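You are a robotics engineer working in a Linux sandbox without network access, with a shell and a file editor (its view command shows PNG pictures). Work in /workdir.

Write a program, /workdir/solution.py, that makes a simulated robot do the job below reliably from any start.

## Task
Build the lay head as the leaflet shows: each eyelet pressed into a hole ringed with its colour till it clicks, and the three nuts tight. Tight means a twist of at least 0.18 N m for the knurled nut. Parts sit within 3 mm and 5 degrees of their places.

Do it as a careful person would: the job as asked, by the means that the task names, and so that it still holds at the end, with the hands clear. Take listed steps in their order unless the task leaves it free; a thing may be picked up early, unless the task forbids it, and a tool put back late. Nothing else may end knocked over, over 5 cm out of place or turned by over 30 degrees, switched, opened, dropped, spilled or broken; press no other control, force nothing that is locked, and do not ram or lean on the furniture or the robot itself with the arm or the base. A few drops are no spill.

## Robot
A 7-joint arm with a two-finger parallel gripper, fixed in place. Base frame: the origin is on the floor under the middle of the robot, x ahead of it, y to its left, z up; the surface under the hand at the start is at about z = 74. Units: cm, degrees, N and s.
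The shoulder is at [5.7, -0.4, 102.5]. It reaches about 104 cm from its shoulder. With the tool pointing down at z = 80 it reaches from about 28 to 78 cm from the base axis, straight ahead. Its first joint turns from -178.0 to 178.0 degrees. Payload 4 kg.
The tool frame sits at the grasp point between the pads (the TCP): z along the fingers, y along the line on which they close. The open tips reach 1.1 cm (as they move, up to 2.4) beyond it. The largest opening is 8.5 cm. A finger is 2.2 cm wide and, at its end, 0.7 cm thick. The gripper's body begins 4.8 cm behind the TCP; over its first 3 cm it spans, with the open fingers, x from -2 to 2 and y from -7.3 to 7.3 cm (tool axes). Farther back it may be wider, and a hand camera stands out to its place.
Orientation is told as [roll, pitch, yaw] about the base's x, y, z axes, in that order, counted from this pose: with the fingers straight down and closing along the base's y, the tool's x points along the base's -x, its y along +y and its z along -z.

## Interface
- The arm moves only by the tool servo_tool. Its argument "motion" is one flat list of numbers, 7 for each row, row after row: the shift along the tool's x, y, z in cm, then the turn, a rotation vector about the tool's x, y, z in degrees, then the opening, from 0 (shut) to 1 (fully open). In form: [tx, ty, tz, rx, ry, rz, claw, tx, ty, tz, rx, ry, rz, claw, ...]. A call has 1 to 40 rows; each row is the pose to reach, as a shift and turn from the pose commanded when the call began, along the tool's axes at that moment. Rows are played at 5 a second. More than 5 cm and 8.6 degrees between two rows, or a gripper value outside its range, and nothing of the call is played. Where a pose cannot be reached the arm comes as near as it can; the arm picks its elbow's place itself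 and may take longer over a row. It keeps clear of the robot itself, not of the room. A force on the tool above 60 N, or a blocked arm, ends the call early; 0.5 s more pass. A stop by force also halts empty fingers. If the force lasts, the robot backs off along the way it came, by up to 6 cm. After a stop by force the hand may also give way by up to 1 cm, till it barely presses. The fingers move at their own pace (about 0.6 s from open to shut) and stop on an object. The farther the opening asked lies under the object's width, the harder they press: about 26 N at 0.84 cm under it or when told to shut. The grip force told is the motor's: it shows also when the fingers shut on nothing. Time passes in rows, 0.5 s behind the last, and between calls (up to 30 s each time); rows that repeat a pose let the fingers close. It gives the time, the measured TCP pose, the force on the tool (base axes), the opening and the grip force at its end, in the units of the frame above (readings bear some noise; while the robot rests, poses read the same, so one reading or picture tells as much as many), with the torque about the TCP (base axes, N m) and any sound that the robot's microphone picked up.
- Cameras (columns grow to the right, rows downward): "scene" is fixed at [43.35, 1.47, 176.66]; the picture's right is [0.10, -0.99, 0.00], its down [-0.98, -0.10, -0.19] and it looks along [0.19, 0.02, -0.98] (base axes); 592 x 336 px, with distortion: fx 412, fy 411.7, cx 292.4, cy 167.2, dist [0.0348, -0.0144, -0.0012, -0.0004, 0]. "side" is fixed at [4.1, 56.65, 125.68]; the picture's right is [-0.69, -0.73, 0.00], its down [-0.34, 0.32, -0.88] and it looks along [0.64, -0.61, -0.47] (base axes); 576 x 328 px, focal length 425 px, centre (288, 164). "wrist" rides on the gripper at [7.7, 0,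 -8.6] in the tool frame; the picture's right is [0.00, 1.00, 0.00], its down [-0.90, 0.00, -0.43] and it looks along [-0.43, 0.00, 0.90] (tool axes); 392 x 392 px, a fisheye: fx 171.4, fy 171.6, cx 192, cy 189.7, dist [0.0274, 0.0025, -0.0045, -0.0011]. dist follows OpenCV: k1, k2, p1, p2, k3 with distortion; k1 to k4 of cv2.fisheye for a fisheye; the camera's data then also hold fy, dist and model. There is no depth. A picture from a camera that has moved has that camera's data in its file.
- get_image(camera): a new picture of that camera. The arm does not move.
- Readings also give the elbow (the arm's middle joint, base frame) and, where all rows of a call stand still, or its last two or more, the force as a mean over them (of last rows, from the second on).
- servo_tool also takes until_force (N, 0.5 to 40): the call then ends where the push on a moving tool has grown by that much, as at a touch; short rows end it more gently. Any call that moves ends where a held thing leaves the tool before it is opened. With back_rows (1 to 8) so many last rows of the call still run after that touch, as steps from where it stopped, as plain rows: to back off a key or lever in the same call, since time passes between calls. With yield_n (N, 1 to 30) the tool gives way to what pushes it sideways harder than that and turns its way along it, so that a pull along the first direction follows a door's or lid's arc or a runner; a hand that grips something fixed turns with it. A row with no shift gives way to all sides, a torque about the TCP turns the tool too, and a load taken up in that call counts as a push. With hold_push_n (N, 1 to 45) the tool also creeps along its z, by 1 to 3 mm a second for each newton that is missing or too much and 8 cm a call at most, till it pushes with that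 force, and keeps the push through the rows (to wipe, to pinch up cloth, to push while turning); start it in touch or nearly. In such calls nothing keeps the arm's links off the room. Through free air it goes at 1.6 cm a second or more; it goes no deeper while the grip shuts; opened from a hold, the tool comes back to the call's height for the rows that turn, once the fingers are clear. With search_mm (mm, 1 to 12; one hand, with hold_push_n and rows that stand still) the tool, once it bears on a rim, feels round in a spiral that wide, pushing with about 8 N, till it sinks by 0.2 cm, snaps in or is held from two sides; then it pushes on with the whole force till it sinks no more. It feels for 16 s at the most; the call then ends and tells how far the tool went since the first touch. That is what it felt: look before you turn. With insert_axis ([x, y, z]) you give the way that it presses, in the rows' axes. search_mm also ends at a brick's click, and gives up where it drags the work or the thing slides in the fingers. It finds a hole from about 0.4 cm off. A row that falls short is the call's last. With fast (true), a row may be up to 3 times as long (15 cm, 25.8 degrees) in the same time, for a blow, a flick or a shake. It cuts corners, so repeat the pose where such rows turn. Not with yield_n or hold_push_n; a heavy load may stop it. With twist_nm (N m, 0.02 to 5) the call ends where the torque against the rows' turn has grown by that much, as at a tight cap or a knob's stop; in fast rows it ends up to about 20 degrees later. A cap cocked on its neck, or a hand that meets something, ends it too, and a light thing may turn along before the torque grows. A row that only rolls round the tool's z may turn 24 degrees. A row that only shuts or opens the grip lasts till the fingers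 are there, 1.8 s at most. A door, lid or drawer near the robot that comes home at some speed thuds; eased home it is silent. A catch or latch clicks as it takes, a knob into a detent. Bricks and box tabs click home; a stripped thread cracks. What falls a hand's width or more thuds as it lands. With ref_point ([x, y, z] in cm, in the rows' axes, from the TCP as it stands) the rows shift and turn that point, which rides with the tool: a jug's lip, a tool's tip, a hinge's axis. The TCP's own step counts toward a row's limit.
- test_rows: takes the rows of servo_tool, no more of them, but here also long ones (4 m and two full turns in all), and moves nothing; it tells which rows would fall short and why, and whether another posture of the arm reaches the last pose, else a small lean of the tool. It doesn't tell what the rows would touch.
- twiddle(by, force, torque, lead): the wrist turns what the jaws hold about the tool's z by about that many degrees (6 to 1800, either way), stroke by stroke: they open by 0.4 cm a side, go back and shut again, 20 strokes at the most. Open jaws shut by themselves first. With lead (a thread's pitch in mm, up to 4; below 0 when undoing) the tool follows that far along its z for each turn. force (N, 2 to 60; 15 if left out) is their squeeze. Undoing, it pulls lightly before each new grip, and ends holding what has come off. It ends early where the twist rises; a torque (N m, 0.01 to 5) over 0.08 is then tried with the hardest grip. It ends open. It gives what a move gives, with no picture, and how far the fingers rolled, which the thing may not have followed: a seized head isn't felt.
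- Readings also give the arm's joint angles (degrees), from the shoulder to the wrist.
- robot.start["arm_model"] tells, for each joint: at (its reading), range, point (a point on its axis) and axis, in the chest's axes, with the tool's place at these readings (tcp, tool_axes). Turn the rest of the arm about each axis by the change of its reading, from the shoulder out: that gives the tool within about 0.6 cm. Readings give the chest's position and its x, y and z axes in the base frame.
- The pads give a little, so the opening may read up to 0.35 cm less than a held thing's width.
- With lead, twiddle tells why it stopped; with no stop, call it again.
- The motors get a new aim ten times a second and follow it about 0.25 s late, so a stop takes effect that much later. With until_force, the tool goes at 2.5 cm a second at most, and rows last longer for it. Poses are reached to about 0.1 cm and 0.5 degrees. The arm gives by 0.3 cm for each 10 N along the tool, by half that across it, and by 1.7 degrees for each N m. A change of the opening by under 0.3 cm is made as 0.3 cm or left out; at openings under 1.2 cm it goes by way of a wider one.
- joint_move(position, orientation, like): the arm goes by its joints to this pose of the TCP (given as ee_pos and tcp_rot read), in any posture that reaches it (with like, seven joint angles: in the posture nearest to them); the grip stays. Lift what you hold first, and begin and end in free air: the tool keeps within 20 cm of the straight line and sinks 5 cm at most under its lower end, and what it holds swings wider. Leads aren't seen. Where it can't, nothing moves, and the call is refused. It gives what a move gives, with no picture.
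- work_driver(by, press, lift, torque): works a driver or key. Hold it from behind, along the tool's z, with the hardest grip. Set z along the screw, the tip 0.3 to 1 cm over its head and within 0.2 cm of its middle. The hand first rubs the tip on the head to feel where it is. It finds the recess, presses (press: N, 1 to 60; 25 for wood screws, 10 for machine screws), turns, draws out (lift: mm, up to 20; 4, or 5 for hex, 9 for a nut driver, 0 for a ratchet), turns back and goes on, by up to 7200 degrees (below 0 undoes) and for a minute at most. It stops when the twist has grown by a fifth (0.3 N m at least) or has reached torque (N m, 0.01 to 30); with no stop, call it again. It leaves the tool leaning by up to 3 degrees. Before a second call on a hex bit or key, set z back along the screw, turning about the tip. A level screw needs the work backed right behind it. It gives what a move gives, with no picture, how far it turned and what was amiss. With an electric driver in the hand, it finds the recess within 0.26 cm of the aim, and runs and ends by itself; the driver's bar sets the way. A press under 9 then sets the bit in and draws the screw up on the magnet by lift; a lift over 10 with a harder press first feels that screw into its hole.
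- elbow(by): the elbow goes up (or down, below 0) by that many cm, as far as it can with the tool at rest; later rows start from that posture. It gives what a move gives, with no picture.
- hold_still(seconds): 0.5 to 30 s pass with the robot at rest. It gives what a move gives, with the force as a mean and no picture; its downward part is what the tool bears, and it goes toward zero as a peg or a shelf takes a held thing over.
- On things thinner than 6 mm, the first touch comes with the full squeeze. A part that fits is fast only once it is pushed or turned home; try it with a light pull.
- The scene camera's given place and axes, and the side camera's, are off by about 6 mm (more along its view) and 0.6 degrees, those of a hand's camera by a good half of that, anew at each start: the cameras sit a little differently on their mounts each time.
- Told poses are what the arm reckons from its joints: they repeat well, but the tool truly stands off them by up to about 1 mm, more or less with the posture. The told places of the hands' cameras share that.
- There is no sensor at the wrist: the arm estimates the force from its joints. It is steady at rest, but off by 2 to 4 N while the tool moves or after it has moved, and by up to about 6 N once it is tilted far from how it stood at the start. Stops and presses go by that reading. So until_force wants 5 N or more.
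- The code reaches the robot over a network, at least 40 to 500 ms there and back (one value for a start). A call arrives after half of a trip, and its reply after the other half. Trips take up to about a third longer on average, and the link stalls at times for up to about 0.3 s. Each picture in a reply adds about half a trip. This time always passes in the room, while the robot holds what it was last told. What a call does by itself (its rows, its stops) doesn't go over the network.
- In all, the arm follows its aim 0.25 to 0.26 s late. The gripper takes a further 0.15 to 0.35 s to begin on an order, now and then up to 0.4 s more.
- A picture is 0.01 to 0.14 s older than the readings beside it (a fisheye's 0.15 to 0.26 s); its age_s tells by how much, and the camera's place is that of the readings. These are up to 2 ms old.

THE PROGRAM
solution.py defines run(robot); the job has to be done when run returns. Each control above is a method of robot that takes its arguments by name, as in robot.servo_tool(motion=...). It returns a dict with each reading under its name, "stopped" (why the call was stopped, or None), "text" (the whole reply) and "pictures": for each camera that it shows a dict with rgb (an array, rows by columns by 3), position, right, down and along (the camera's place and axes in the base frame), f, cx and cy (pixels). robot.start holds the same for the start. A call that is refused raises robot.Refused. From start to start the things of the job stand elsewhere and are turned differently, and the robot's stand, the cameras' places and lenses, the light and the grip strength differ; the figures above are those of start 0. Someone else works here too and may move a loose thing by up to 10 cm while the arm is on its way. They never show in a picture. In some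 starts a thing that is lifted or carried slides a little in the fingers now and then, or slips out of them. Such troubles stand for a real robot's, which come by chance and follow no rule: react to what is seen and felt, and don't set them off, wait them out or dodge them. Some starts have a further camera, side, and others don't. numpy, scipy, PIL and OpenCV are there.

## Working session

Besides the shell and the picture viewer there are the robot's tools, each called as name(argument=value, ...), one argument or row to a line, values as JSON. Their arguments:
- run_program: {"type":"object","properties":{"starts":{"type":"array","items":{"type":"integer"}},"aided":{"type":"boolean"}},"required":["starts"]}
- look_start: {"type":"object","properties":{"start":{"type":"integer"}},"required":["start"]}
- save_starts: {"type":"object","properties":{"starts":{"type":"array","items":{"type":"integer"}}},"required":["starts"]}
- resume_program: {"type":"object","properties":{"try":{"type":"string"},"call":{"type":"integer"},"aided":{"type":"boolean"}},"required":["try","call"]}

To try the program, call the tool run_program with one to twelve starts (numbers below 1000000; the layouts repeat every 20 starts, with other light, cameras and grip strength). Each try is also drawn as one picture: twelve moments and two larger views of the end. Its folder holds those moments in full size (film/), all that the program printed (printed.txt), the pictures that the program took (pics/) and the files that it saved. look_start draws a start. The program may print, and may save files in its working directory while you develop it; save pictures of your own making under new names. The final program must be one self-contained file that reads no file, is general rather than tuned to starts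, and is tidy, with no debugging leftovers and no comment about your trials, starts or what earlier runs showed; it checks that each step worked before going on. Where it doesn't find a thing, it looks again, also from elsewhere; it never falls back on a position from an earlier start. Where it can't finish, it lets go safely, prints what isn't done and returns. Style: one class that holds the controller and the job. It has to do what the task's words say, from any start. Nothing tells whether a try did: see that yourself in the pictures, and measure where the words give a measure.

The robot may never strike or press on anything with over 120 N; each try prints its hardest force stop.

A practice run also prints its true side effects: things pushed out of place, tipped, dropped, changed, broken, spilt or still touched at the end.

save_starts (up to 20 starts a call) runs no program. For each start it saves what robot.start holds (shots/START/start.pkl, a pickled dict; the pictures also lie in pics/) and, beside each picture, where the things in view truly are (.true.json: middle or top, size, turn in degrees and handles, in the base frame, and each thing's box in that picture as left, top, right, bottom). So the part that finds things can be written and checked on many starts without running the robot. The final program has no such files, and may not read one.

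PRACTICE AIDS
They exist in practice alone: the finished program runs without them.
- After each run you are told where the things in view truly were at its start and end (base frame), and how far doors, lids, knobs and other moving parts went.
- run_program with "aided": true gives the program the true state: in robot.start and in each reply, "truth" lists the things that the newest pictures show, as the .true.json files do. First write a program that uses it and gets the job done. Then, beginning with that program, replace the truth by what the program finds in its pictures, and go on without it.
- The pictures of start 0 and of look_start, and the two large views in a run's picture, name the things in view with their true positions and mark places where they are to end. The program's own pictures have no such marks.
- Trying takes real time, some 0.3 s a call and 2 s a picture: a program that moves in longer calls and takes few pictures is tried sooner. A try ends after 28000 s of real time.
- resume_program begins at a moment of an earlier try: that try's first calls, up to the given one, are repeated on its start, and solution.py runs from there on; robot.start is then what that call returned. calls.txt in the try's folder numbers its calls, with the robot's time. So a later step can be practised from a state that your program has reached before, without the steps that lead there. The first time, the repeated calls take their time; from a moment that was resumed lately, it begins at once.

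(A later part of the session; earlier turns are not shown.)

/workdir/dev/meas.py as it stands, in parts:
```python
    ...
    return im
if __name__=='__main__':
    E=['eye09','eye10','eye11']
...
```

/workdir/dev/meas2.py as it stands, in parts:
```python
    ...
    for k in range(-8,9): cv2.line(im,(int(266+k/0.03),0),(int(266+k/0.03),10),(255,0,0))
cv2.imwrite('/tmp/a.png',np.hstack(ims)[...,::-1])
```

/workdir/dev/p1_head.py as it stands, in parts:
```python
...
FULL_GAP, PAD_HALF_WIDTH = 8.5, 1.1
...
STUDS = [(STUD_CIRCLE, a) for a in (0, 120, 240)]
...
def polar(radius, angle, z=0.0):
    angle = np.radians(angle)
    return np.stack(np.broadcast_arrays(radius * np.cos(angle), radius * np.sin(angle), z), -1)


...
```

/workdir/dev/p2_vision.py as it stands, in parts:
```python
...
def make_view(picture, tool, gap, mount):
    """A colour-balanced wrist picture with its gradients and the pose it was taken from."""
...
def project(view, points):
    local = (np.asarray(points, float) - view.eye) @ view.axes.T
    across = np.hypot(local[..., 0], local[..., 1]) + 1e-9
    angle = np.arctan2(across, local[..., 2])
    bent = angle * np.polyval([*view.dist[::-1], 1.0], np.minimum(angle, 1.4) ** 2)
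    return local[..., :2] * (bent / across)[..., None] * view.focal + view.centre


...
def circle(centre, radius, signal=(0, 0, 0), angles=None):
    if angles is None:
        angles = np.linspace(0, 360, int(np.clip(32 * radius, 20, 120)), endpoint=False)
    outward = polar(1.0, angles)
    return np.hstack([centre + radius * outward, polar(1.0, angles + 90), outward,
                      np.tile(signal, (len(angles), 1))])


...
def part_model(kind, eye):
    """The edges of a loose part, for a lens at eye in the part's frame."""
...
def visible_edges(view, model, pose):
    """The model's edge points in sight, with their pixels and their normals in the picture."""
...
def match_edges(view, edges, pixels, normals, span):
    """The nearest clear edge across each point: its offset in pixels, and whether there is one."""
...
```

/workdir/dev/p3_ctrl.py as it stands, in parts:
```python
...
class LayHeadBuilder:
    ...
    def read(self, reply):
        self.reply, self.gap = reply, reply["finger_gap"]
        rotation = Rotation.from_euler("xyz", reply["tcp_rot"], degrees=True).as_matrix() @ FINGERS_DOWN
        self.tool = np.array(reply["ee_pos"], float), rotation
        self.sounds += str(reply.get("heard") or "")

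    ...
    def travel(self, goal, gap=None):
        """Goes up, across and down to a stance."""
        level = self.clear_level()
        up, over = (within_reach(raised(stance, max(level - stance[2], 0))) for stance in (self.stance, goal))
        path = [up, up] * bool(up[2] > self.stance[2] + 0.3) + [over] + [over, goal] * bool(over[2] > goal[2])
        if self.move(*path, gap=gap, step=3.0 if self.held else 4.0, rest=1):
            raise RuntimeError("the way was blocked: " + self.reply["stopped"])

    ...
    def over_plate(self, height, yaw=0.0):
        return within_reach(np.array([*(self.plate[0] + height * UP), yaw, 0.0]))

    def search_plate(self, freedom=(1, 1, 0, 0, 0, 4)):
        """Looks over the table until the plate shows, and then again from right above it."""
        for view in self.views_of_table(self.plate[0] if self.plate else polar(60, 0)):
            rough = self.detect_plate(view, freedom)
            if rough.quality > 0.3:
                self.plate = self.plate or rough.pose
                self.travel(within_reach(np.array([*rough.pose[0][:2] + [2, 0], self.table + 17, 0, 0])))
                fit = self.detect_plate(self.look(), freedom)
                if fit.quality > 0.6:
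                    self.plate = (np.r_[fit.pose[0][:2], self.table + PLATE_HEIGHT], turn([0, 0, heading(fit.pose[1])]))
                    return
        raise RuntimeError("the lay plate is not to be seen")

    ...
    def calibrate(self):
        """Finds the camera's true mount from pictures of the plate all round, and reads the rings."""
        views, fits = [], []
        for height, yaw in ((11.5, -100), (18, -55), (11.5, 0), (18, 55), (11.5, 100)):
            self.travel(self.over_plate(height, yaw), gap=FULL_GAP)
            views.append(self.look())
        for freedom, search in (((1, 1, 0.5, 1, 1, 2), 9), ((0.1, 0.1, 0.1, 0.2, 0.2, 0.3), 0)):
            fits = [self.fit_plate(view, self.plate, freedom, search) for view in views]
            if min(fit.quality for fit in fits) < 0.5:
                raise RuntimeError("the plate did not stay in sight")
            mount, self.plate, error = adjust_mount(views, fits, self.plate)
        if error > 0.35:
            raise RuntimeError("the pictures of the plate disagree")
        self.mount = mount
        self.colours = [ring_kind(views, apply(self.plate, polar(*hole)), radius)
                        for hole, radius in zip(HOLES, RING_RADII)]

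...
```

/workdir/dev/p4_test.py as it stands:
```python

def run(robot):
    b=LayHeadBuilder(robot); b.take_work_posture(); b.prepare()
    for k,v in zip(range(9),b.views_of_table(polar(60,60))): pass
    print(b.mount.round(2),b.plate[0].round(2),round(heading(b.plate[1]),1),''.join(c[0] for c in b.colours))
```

```bash
cd /workdir && cut -c1-250 runs/007_start9/short.log | head -90; cat > dev/vt.py <<'E'
exec(open('/workdir/dev/p1_head.py').read()+open('/workdir/dev/p2_vision.py').read())
import pickle,time,glob,json,sys
np.set_printoptions(suppress=True,precision=2,linewidth=200)
def rundir(r): return glob.glob(f'/workdir/runs/{int(r):03d}_*')[0]
def load(f,n=None,mount=None):
    if n is not None: f=f'{rundir(f)}/v{n:03d}.pkl'
    p=pickle.load(open(f,'rb'))
    if 'png' in p: p['rgb']=cv2.imdecode(p['png'],1)
    v=make_view(p,(p['ee'],p['R']),p['gap'],p.get('mount') if mount is None else mount); v.raw=p; return v
def draw(view,items,centre=None,half=100,sc=3,label=''):
    c=np.array([195,195.]) if centre is None else np.round(project(view,centre))
    im=cv2.getRectSubPix(np.clip(view.image,0,255).astype(np.uint8),(2*half+1,2*half+1),(float(c[0]),float(c[1])))
    im=cv2.resize(im,None,fx=sc,fy=sc,interpolation=cv2.INTER_CUBIC)
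    for model,pose in items:
        e,px,n=visible_edges(view,model,pose)
        if not len(e): continue
        o,f=match_edges(view,e,px,n,0.75)
        for q,ok in zip((px-c+half+0.5)*sc-0.5,f): cv2.circle(im,tuple(np.round(q).astype(int)),0 if sc<4 else 1,(0,255,0) if ok else (255,0,0),-1)
    cv2.putText(im,label,(3,12),0,0.4,(255,255,255),1); return im
def sheet(ims,cols,out='/tmp/a.png'):
    while len(ims)%cols: ims.append(ims[0]*0)
    cv2.imwrite(out,np.vstack([np.hstack(ims[i:i+cols]) for i in range(0,len(ims),cols)])[...,::-1])
pm=lambda k:(lambda eye:part_model(k,eye))
studs=[(*polar(*s)[:2],0,6.5,0.6) for s in STUDS]
if __name__=='__main__':
    # vt.py run cols n n n
    sheet([draw(load(sys.argv[1],int(n)),[],half=195,sc=1,label=n) for n in sys.argv[3:]],int(sys.argv[2]))
E
python3 dev/vt.py 7 4 0 1 2 3 4 5 6 7 8 9 12 14
```

```text
 > take_work_posture 
  #1 joint 19.3 [ 48.02   0.02 103.98] [0.0, 0.0, 0.2] e  F [-0.9, 1.3, 0.0] Mz -0.1 g 8.51 0.0 q [ -46   40  -86   87 -140  -89  -39] {'position': [48, 0, 104], 'orientation': [0, 0, 0], 'like': [-35, 50, -80, 85, -130, -90, -40]}  
 > prepare 
  > search_plate {'freedom': (1, 1, 0.5, 1, 1, 4)}
   #2 servo 21.5 [67.97  0.01 91.98] [-0.1, -11.8, -0.1] e [-0.03  0.01 -0.02] F [-0.3, -0.2, 0.0] Mz -0.05 g 8.51 0.0 q [ -30   58  -71   73 -119  -74  -37]   
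   #3 hold_ 22.7 [68.02 -0.11 91.98] [0.0, -11.9, -0.1] e  F [-0.37, 0.07, -0.01] Mz -0.05 g 8.51 0.1 q    
   #4 PIC v000
    < fit_plate fit(P([64.03  2.87 77.09],[0.5 0.9 9. ]),q=0.74,n=808)
    < fit_plate fit(P([63.95  2.87 76.93],[-0.3 -0.4 48.9]),q=0.50,n=546)
    < fit_plate fit(P([63.95  2.87 76.95],[  0.2  -0.5 -31.1]),q=0.53,n=566)
   < detect_plate fit(P([64.03  2.87 77.09],[0.5 0.9 9. ]),q=0.74,n=808)
   #5 servo 24.9 [65.98  2.75 91.08] [0.0, -0.3, -0.2] e [-0.05 -0.12  0.08] F [-0.5, 1.4, 0.6] Mz 0.18 g 8.51 0.0 q [ -22   62  -69   61 -125  -87  -33]   
   #6 hold_ 26.1 [66.03  2.77 91.05] [0.0, -0.3, -0.2] e  F [-0.5, 1.0, 0.62] Mz 0.17 g 8.51 0.0 q    
   #7 PIC v001
    < fit_plate fit(P([64.04  2.92 76.95],[0.2 0.8 9.3]),q=0.54,n=584)
    < fit_plate fit(P([64.1   2.8  77.03],[-0.3 -0.4 48.9]),q=0.38,n=415)
    < fit_plate fit(P([64.1   2.79 77.06],[  0.3  -0.5 -31.1]),q=0.38,n=416)
   < detect_plate fit(P([64.04  2.92 76.95],[0.2 0.8 9.3]),q=0.54,n=584)
   #8 servo 29.2 [ 64.84 -19.26  91.98] [0.2, -11.9, -18.2] e [-0.13 -0.1  -0.02] F [0.7, 2.7, -0.7] Mz -0.24 g 8.51 0.0 q [ -48   58  -70   73 -120  -73  -36]   
   #9 hold_ 30.4 [ 64.85 -19.21  92.  ] [0.1, -11.9, -18.1] e  F [0.65, 2.59, -0.74] Mz -0.24 g 8.51 0.0 q    
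   #10 PIC v002
    < fit_plate fit(P([64.11  3.18 76.77],[ 0.9 -0.3  8.5]),q=0.50,n=377)
    < fit_plate fit(P([64.1   3.18 76.79],[ 0.8 -0.5 48.6]),q=0.33,n=257)
    < fit_plate fit(P([64.11  3.17 76.79],[  1.    0.3 -31.3]),q=0.33,n=241)
   < detect_plate fit(P([64.11  3.18 76.77],[ 0.9 -0.3  8.5]),q=0.50,n=377)
   #11 servo 33.5 [66.08  3.1  91.  ] [-0.2, 0.1, -0.3] e [-0.03 -0.08  0.  ] F [-0.5, 2.1, -0.4] Mz 0.05 g 8.51 0.3 q [ -21   62  -68   60 -125  -87  -33]   
   #12 hold_ 34.7 [66.08  3.09 91.  ] [-0.1, 0.1, -0.3] e  F [-0.51, 2.13, -0.39] Mz 0.05 g 8.51 0.0 q    
   #13 PIC v003
    < fit_plate fit(P([64.06  3.02 77.14],[-0.9 -0.6  9.4]),q=0.63,n=686)
    < fit_plate fit(P([64.06  2.97 76.97],[ 0.5  0.3 49.3]),q=0.43,n=464)
    < fit_plate fit(P([64.07  2.98 76.98],[  0.5   0.4 -30.6]),q=0.44,n=481)
   < detect_plate fit(P([64.06  3.02 77.14],[-0.9 -0.6  9.4]),q=0.63,n=686)
  > measure_table 
   #14 servo 37.4 [64.02  2.94 88.18] [0.0, 0.1, 9.3] e [-0.04 -0.08 -0.02] F [-0.1, 2.1, 0.0] Mz 0.01 g 0.0 31.2 q [ -24   62  -70   69 -123  -83  -28]   
   #15 servo 41.5 [64.03  2.97 79.79] [0.0, 0.1, 9.3] e [-0.03 -0.05  0.02] F [-0.3, 0.8, 0.6] Mz 0.2 g 0.0 30.8 q [ -25   69  -66   73 -118  -75  -31] {'until_force': 8}  
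   #16 servo 44.3 [64.06  2.92 78.55] [0.0, 0.1, 9.3] e [-0.   -0.1   1.48] F [-0.5, 1.4, 0.5] Mz -0.03 g 0.0 31.5 q [ -24   70  -65   74 -118  -74  -31] {'until_force': 6} stopped in row 10: TOUCH 
   #17 servo 45.4 [64.07  2.92 78.55] [0.0, 0.0, 9.3] e [ 0.01 -0.1   0.3 ] F [-2.2, 1.2, 5.0] Mz -0.02 g 0.0 31.1 q [ -24   70  -65   74 -118  -74  -31]   
  > calibrate 
   #18 servo 50.4 [64.08  2.95 87.7 ] [-0.2, 0.0, -100.4] e [ 0.02 -0.07  0.02] F [-0.6, 2.1, 1.2] Mz -0.07 g 8.51 0.0 q [ -19   54  -48   69 -141  -73 -128]   
   #19 hold_ 51.6 [64.07  2.94 87.68] [-0.3, 0.0, -100.3] e  F [-0.58, 2.17, 1.18] Mz -0.07 g 8.51 0.0 q    
   #20 PIC v004
   #21 servo 54.3 [64.07  2.93 94.25] [-0.2, -0.1, -55.3] e [ 0.01 -0.09  0.07] F [-0.8, 0.9, 1.0] Mz 0.02 g 8.51 0.0 q [ -21   54  -59   63 -136  -84  -85]   
   #22 hold_ 55.5 [64.06  2.96 94.23] [-0.2, -0.1, -55.4] e  F [-0.88, 0.96, 0.98] Mz 0.03 g 8.51 0.1 q    
   #23 PIC v005
   #24 servo 58.4 [64.06  2.96 87.72] [0.0, 0.1, -0.2] e [-0.   -0.06  0.04] F [0.1, 1.5, 1.1] Mz 0.01 g 8.51 0.0 q [ -24   62  -67   69 -124  -82  -37]   
   #25 hold_ 59.6 [64.06  2.96 87.73] [-0.1, 0.1, -0.3] e  F [0.13, 1.45, 1.06] Mz 0.02 g 8.51 0.1 q    
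   #26 PIC v006
   #27 servo 62.4 [64.03  2.9  94.18] [0.3, 0.0, 54.8] e [-0.03 -0.12  0.  ] F [0.0, 1.1, 0.2] Mz -0.22 g 8.51 0.1 q [ -24   62  -78   63 -121  -93   18]   
   #28 hold_ 63.6 [64.03  2.92 94.2 ] [0.2, 0.0, 54.7] e  F [-0.08, 1.1, 0.12] Mz -0.22 g 8.51 0.2 q    
   #29 PIC v007
   #30 servo 66.3 [64.09  2.93 87.68] [0.3, 0.0, 99.9] e [ 0.03 -0.09  0.  ] F [-0.3, 1.7, 1.4] Mz -0.03 g 8.51 0.1 q [ -26   69  -82   69 -112  -90   59]   
   #31 hold_ 67.5 [64.09  2.94 87.7 ] [0.2, 0.0, 99.9] e  F [-0.25, 1.68, 1.35] Mz -0.03 g 8.51 0.0 q    
   #32 PIC v008
   < fit_plate fit(P([64.65  3.66 77.14],[0.6 0.5 9.4]),q=0.74,n=790)
   < fit_plate fit(P([64.23  3.59 77.25],[-1.1  1.   9.4]),q=0.55,n=591)
   < fit_plate fit(P([64.19  2.98 77.24],[-0.2  0.8  9.3]),q=0.68,n=713)
   < fit_plate fit(P([64.41  2.6  77.12],[-1.  -1.7  9.3]),q=0.62,n=667)
   < fit_plate fit(P([65.06  2.72 77.21],[-0.5  0.4  9. ]),q=0.65,n=695)
   < fit_plate fit(P([64.66  3.15 76.16],[ 0.2  0.  14.7]),q=0.75,n=807)
   < fit_plate fit(P([64.69  3.18 76.32],[ 0.2  0.6 14.7]),q=0.56,n=594)
   < fit_plate fit(P([64.68  3.22 76.21],[-0.1  0.2 14.6]),q=0.68,n=718)
   < fit_plate fit(P([64.74  3.27 76.25],[-0.3  0.4 14.7]),q=0.63,n=683)
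   < fit_plate fit(P([64.65  3.24 76.22],[-0.1 -0.2 14.6]),q=0.67,n=710)
 #33 servo 73.2 [56.24 36.44 92.  ] [0.1, -12.0, 36.0] e [ 0.08 -0.    0.02] F [1.0, 1.7, 0.9] Mz 0.09 g 8.51 0.1 q [   6   59  -72   73 -118  -75  -37]   
 #34 hold_ 74.4 [56.24 36.41 91.98] [0.1, -11.9, 36.0] e  F [1.01, 1.71, 0.97] Mz 0.09 g 8.51 0.0 q    
 #35 PIC v009
 #36 servo 76.9 [64.95 19.04 91.97] [0.2, -12.0, 17.8] e [-0.02 -0.12 -0.01] F [-0.6, 1.4, 1.0] Mz -0.3 g 8.51 0.1 q [ -12   58  -70   73 -119  -74  -37]   
 #37 hold_ 78.1 [64.95 19.07 91.99] [0.2, -12.0, 17.8] e  F [-0.61, 1.48, 0.97] Mz -0.3 g 8.51 0.0 q    
 #38 PIC v010
 #39 servo 80.4 [67.95 -0.16 91.98] [0.1, -11.9, -0.1] e [-0.05 -0.16  0.  ] F [0.0, 1.8, 0.4] Mz -0.1 g 8.51 0.0 q [ -30   57  -69   73 -121  -73  -36]   
 #40 hold_ 81.6 [67.95 -0.12 91.99] [0.1, -12.0, -0.1] e  F [-0.03, 1.73, 0.4] Mz -0.09 g 8.51 0.0 q    
 #41 PIC v011
 #42 servo 84.1 [ 64.84 -19.29  92.  ] [0.2, -12.1, -18.1] e [-0.13 -0.13  0.02] F [-0.3, 1.4, 0.9] Mz -0.1 g 8.51 0.1 q [ -48   56  -67   73 -122  -72  -36]   
 #43 hold_ 85.4 [ 64.85 -19.26  92.02] [0.2, -12.1, -18.1] e  F [-0.36, 1.45, 0.84] Mz -0.09 g 8.51 0.1 q    
 #44 PIC v012
 #45 servo 87.6 [ 55.98 -36.51  91.92] [0.2, -12.2, -36.1] e [-0.18 -0.07 -0.06] F [0.5, 1.7, 0.4] Mz -0.17 g 8.51 0.0 q [ -65   56  -67   73 -123  -71  -35]   
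 #46 hold_ 88.9 [ 55.98 -36.52  92.01] [0.1, -12.2, -36.0] e  F [-0.51, 1.24, 0.56] Mz -0.13 g 8.51 0.0 q    
 #47 PIC v013
 #48 servo 93.7 [68.42 31.74 91.96] [0.2, -23.8, 26.8] e [ 0.05 -0.04 -0.02] F [-0.2, 1.2, 0.4] Mz -0.08 g 8.51 0.1 q [  -1   61  -69   70 -110  -64  -38]   
 #49 hold_ 94.9 [68.47 31.69 91.95] [0.2, -23.9, 26.7] e  F [-0.21, 0.88, 0.41] Mz -0.05 g 8.51 0.1 q    
 #50 PIC v014
 #51 servo 97.5 [75.15 10.8  91.99] [0.3, -24.1, 8.9] e [ 0.01 -0.15  0.01] F [-0.3, 1.3, 0.1] Mz -0.2 g 8.51 0.2 q [ -19   60  -68   70 -111  -63  -38]   
 #52 hold_ 98.7 [75.16 10.8  91.99] [0.2, -24.1, 9.0] e  F [-0.39, 1.26, 0.05] Mz -0.2 g 8.51 0.1 q    
 #53 PIC v015
 #54 servo 101.4 [ 75.03 -11.15  92.01] [0.2, -24.1, -9.2] e [-0.11 -0.2   0.03] F [-0.7, 0.4, -0.2] Mz -0.09 g 8.51 0.1 q [ -37   59  -66   70 -113  -61  -38]   
 #55 hold_ 102.6 [ 75.03 -11.11  92.02] [0.2, -24.1, -9.2] e  F [-0.66, 0.35, -0.22] Mz -0.09 g 8.51 0.2 q    
 #56 PIC v016
 #57 servo 105.9 [ 68.28 -31.83  92.01] [0.0, -24.0, -27.1] e [-0.09 -0.05  0.03] F [-0.2, 0.8, -0.9] Mz -0.06 g 8.51 0.0 q [ -54   59  -65   70 -114  -61  -38]   
 #58 hold_ 107.1 [ 68.27 -31.84  91.99] [0.0, -24.0, -27.2] e  F [-0.18, 0.73, -0.97] Mz -0.06 g 8.51 0.0 q    
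 #59 PIC v017
```

View /tmp/a.png

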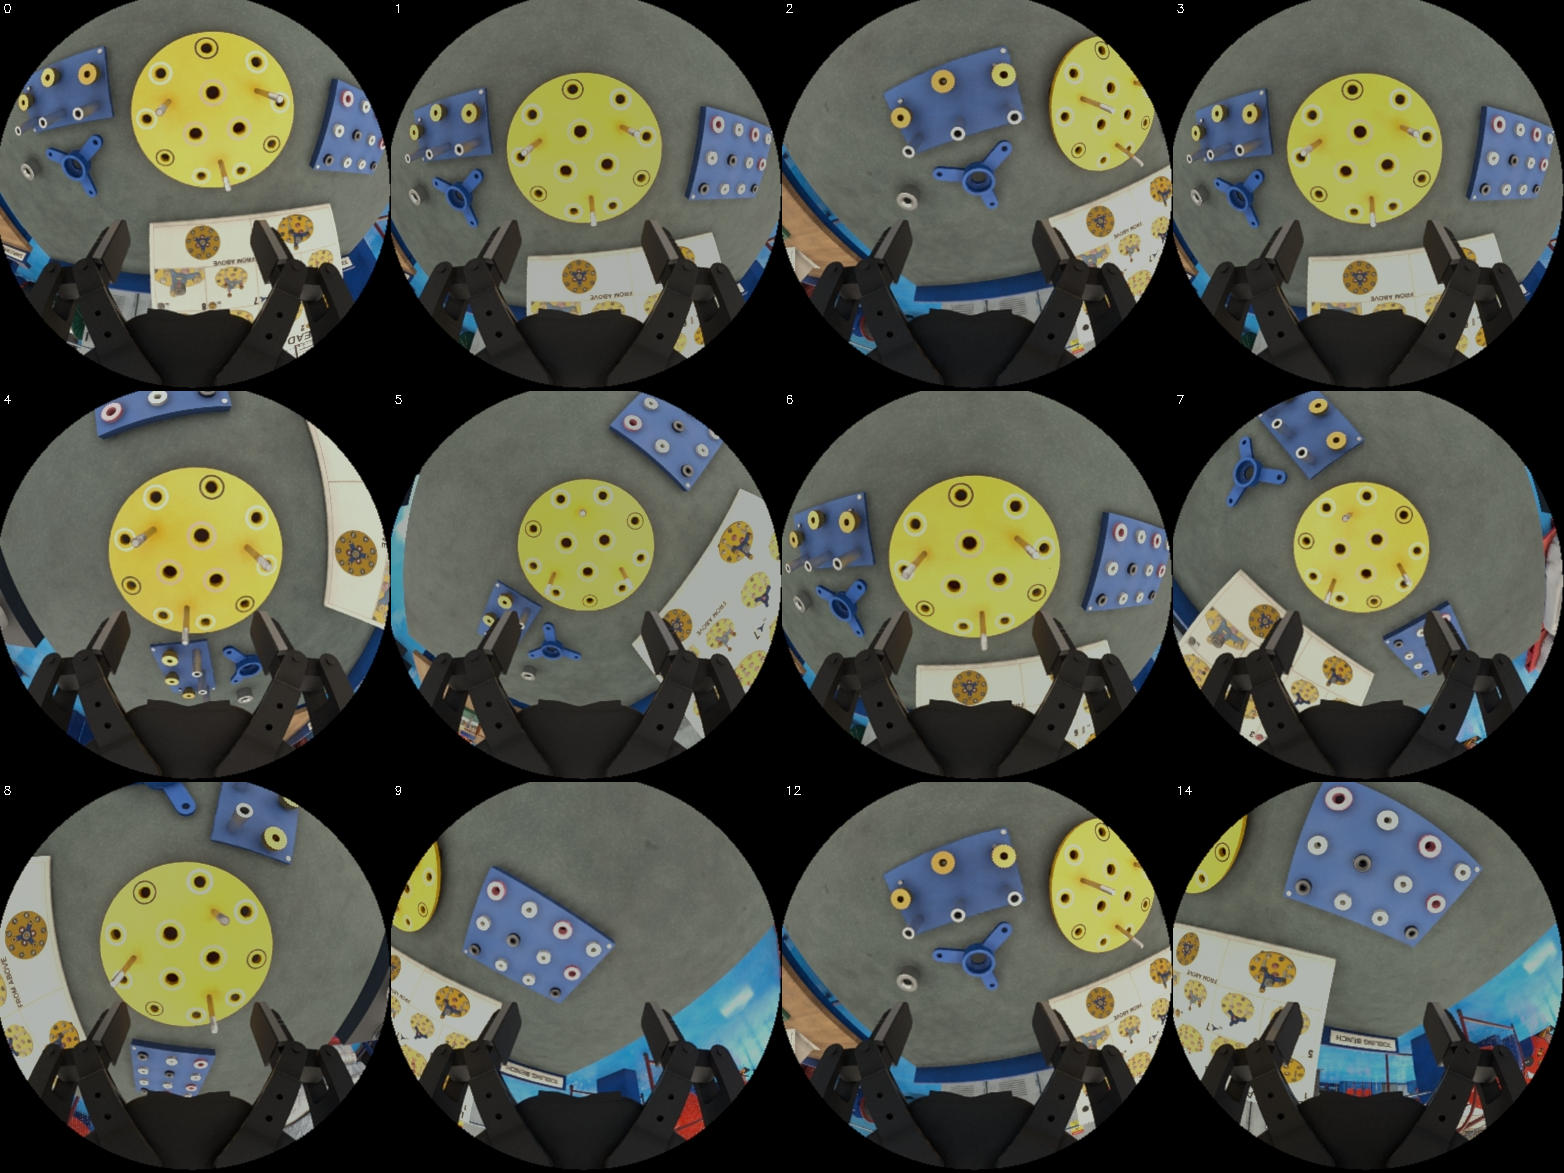

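```bash
cd /workdir && python3 - <<'E'
s=open('dev/p3_ctrl.py').read()
s=s.replace('''        for height, yaw in ((11.5, -100), (18, -55), (11.5, 0), (18, 55), (11.5, 100)):
            self.travel(self.over_plate(height, yaw), gap=FULL_GAP)
''','''        for aside, height, yaw in ((0, 11.5, -100), (-6, 18, -50), (8, 11.5, 0), (-8, 11.5, 0),
                                   (6, 18, 50), (0, 11.5, 100)):
            self.travel(self.over_plate(height, yaw) + [0, aside, 0, 0, 0], gap=FULL_GAP)
''')
s=s.replace('if fit.quality > 0.6:','if fit.quality > 0.4:').replace("if min(fit.quality for fit in fits) < 0.5","if min(fit.quality for fit in fits) < 0.3")
open('dev/p3_ctrl.py','w').write(s)
s=open('dev/p4_test.py').read().replace('range(9)','range(5)'); open('dev/p4_test.py','w').write(s)
E
cat dev/p1_head.py dev/p2_vision.py dev/p3_ctrl.py dev/p4_test.py dev/tail_log.py > solution.py
cd dev; python3 - <<'E'
from vt import *
P=np.array([64.68,3.15,76.18])
ims=[draw(load(7,4),[],P,half=95,sc=4),draw(load(7,8),[],P,half=95,sc=4),draw(load(7,9),[],np.array([64,32,76.4]),half=95,sc=4),draw(load(7,12),[],np.array([66,-22,76.4]),half=95,sc=4)]
sheet(ims,2)
E
```

```text
(no output)
```

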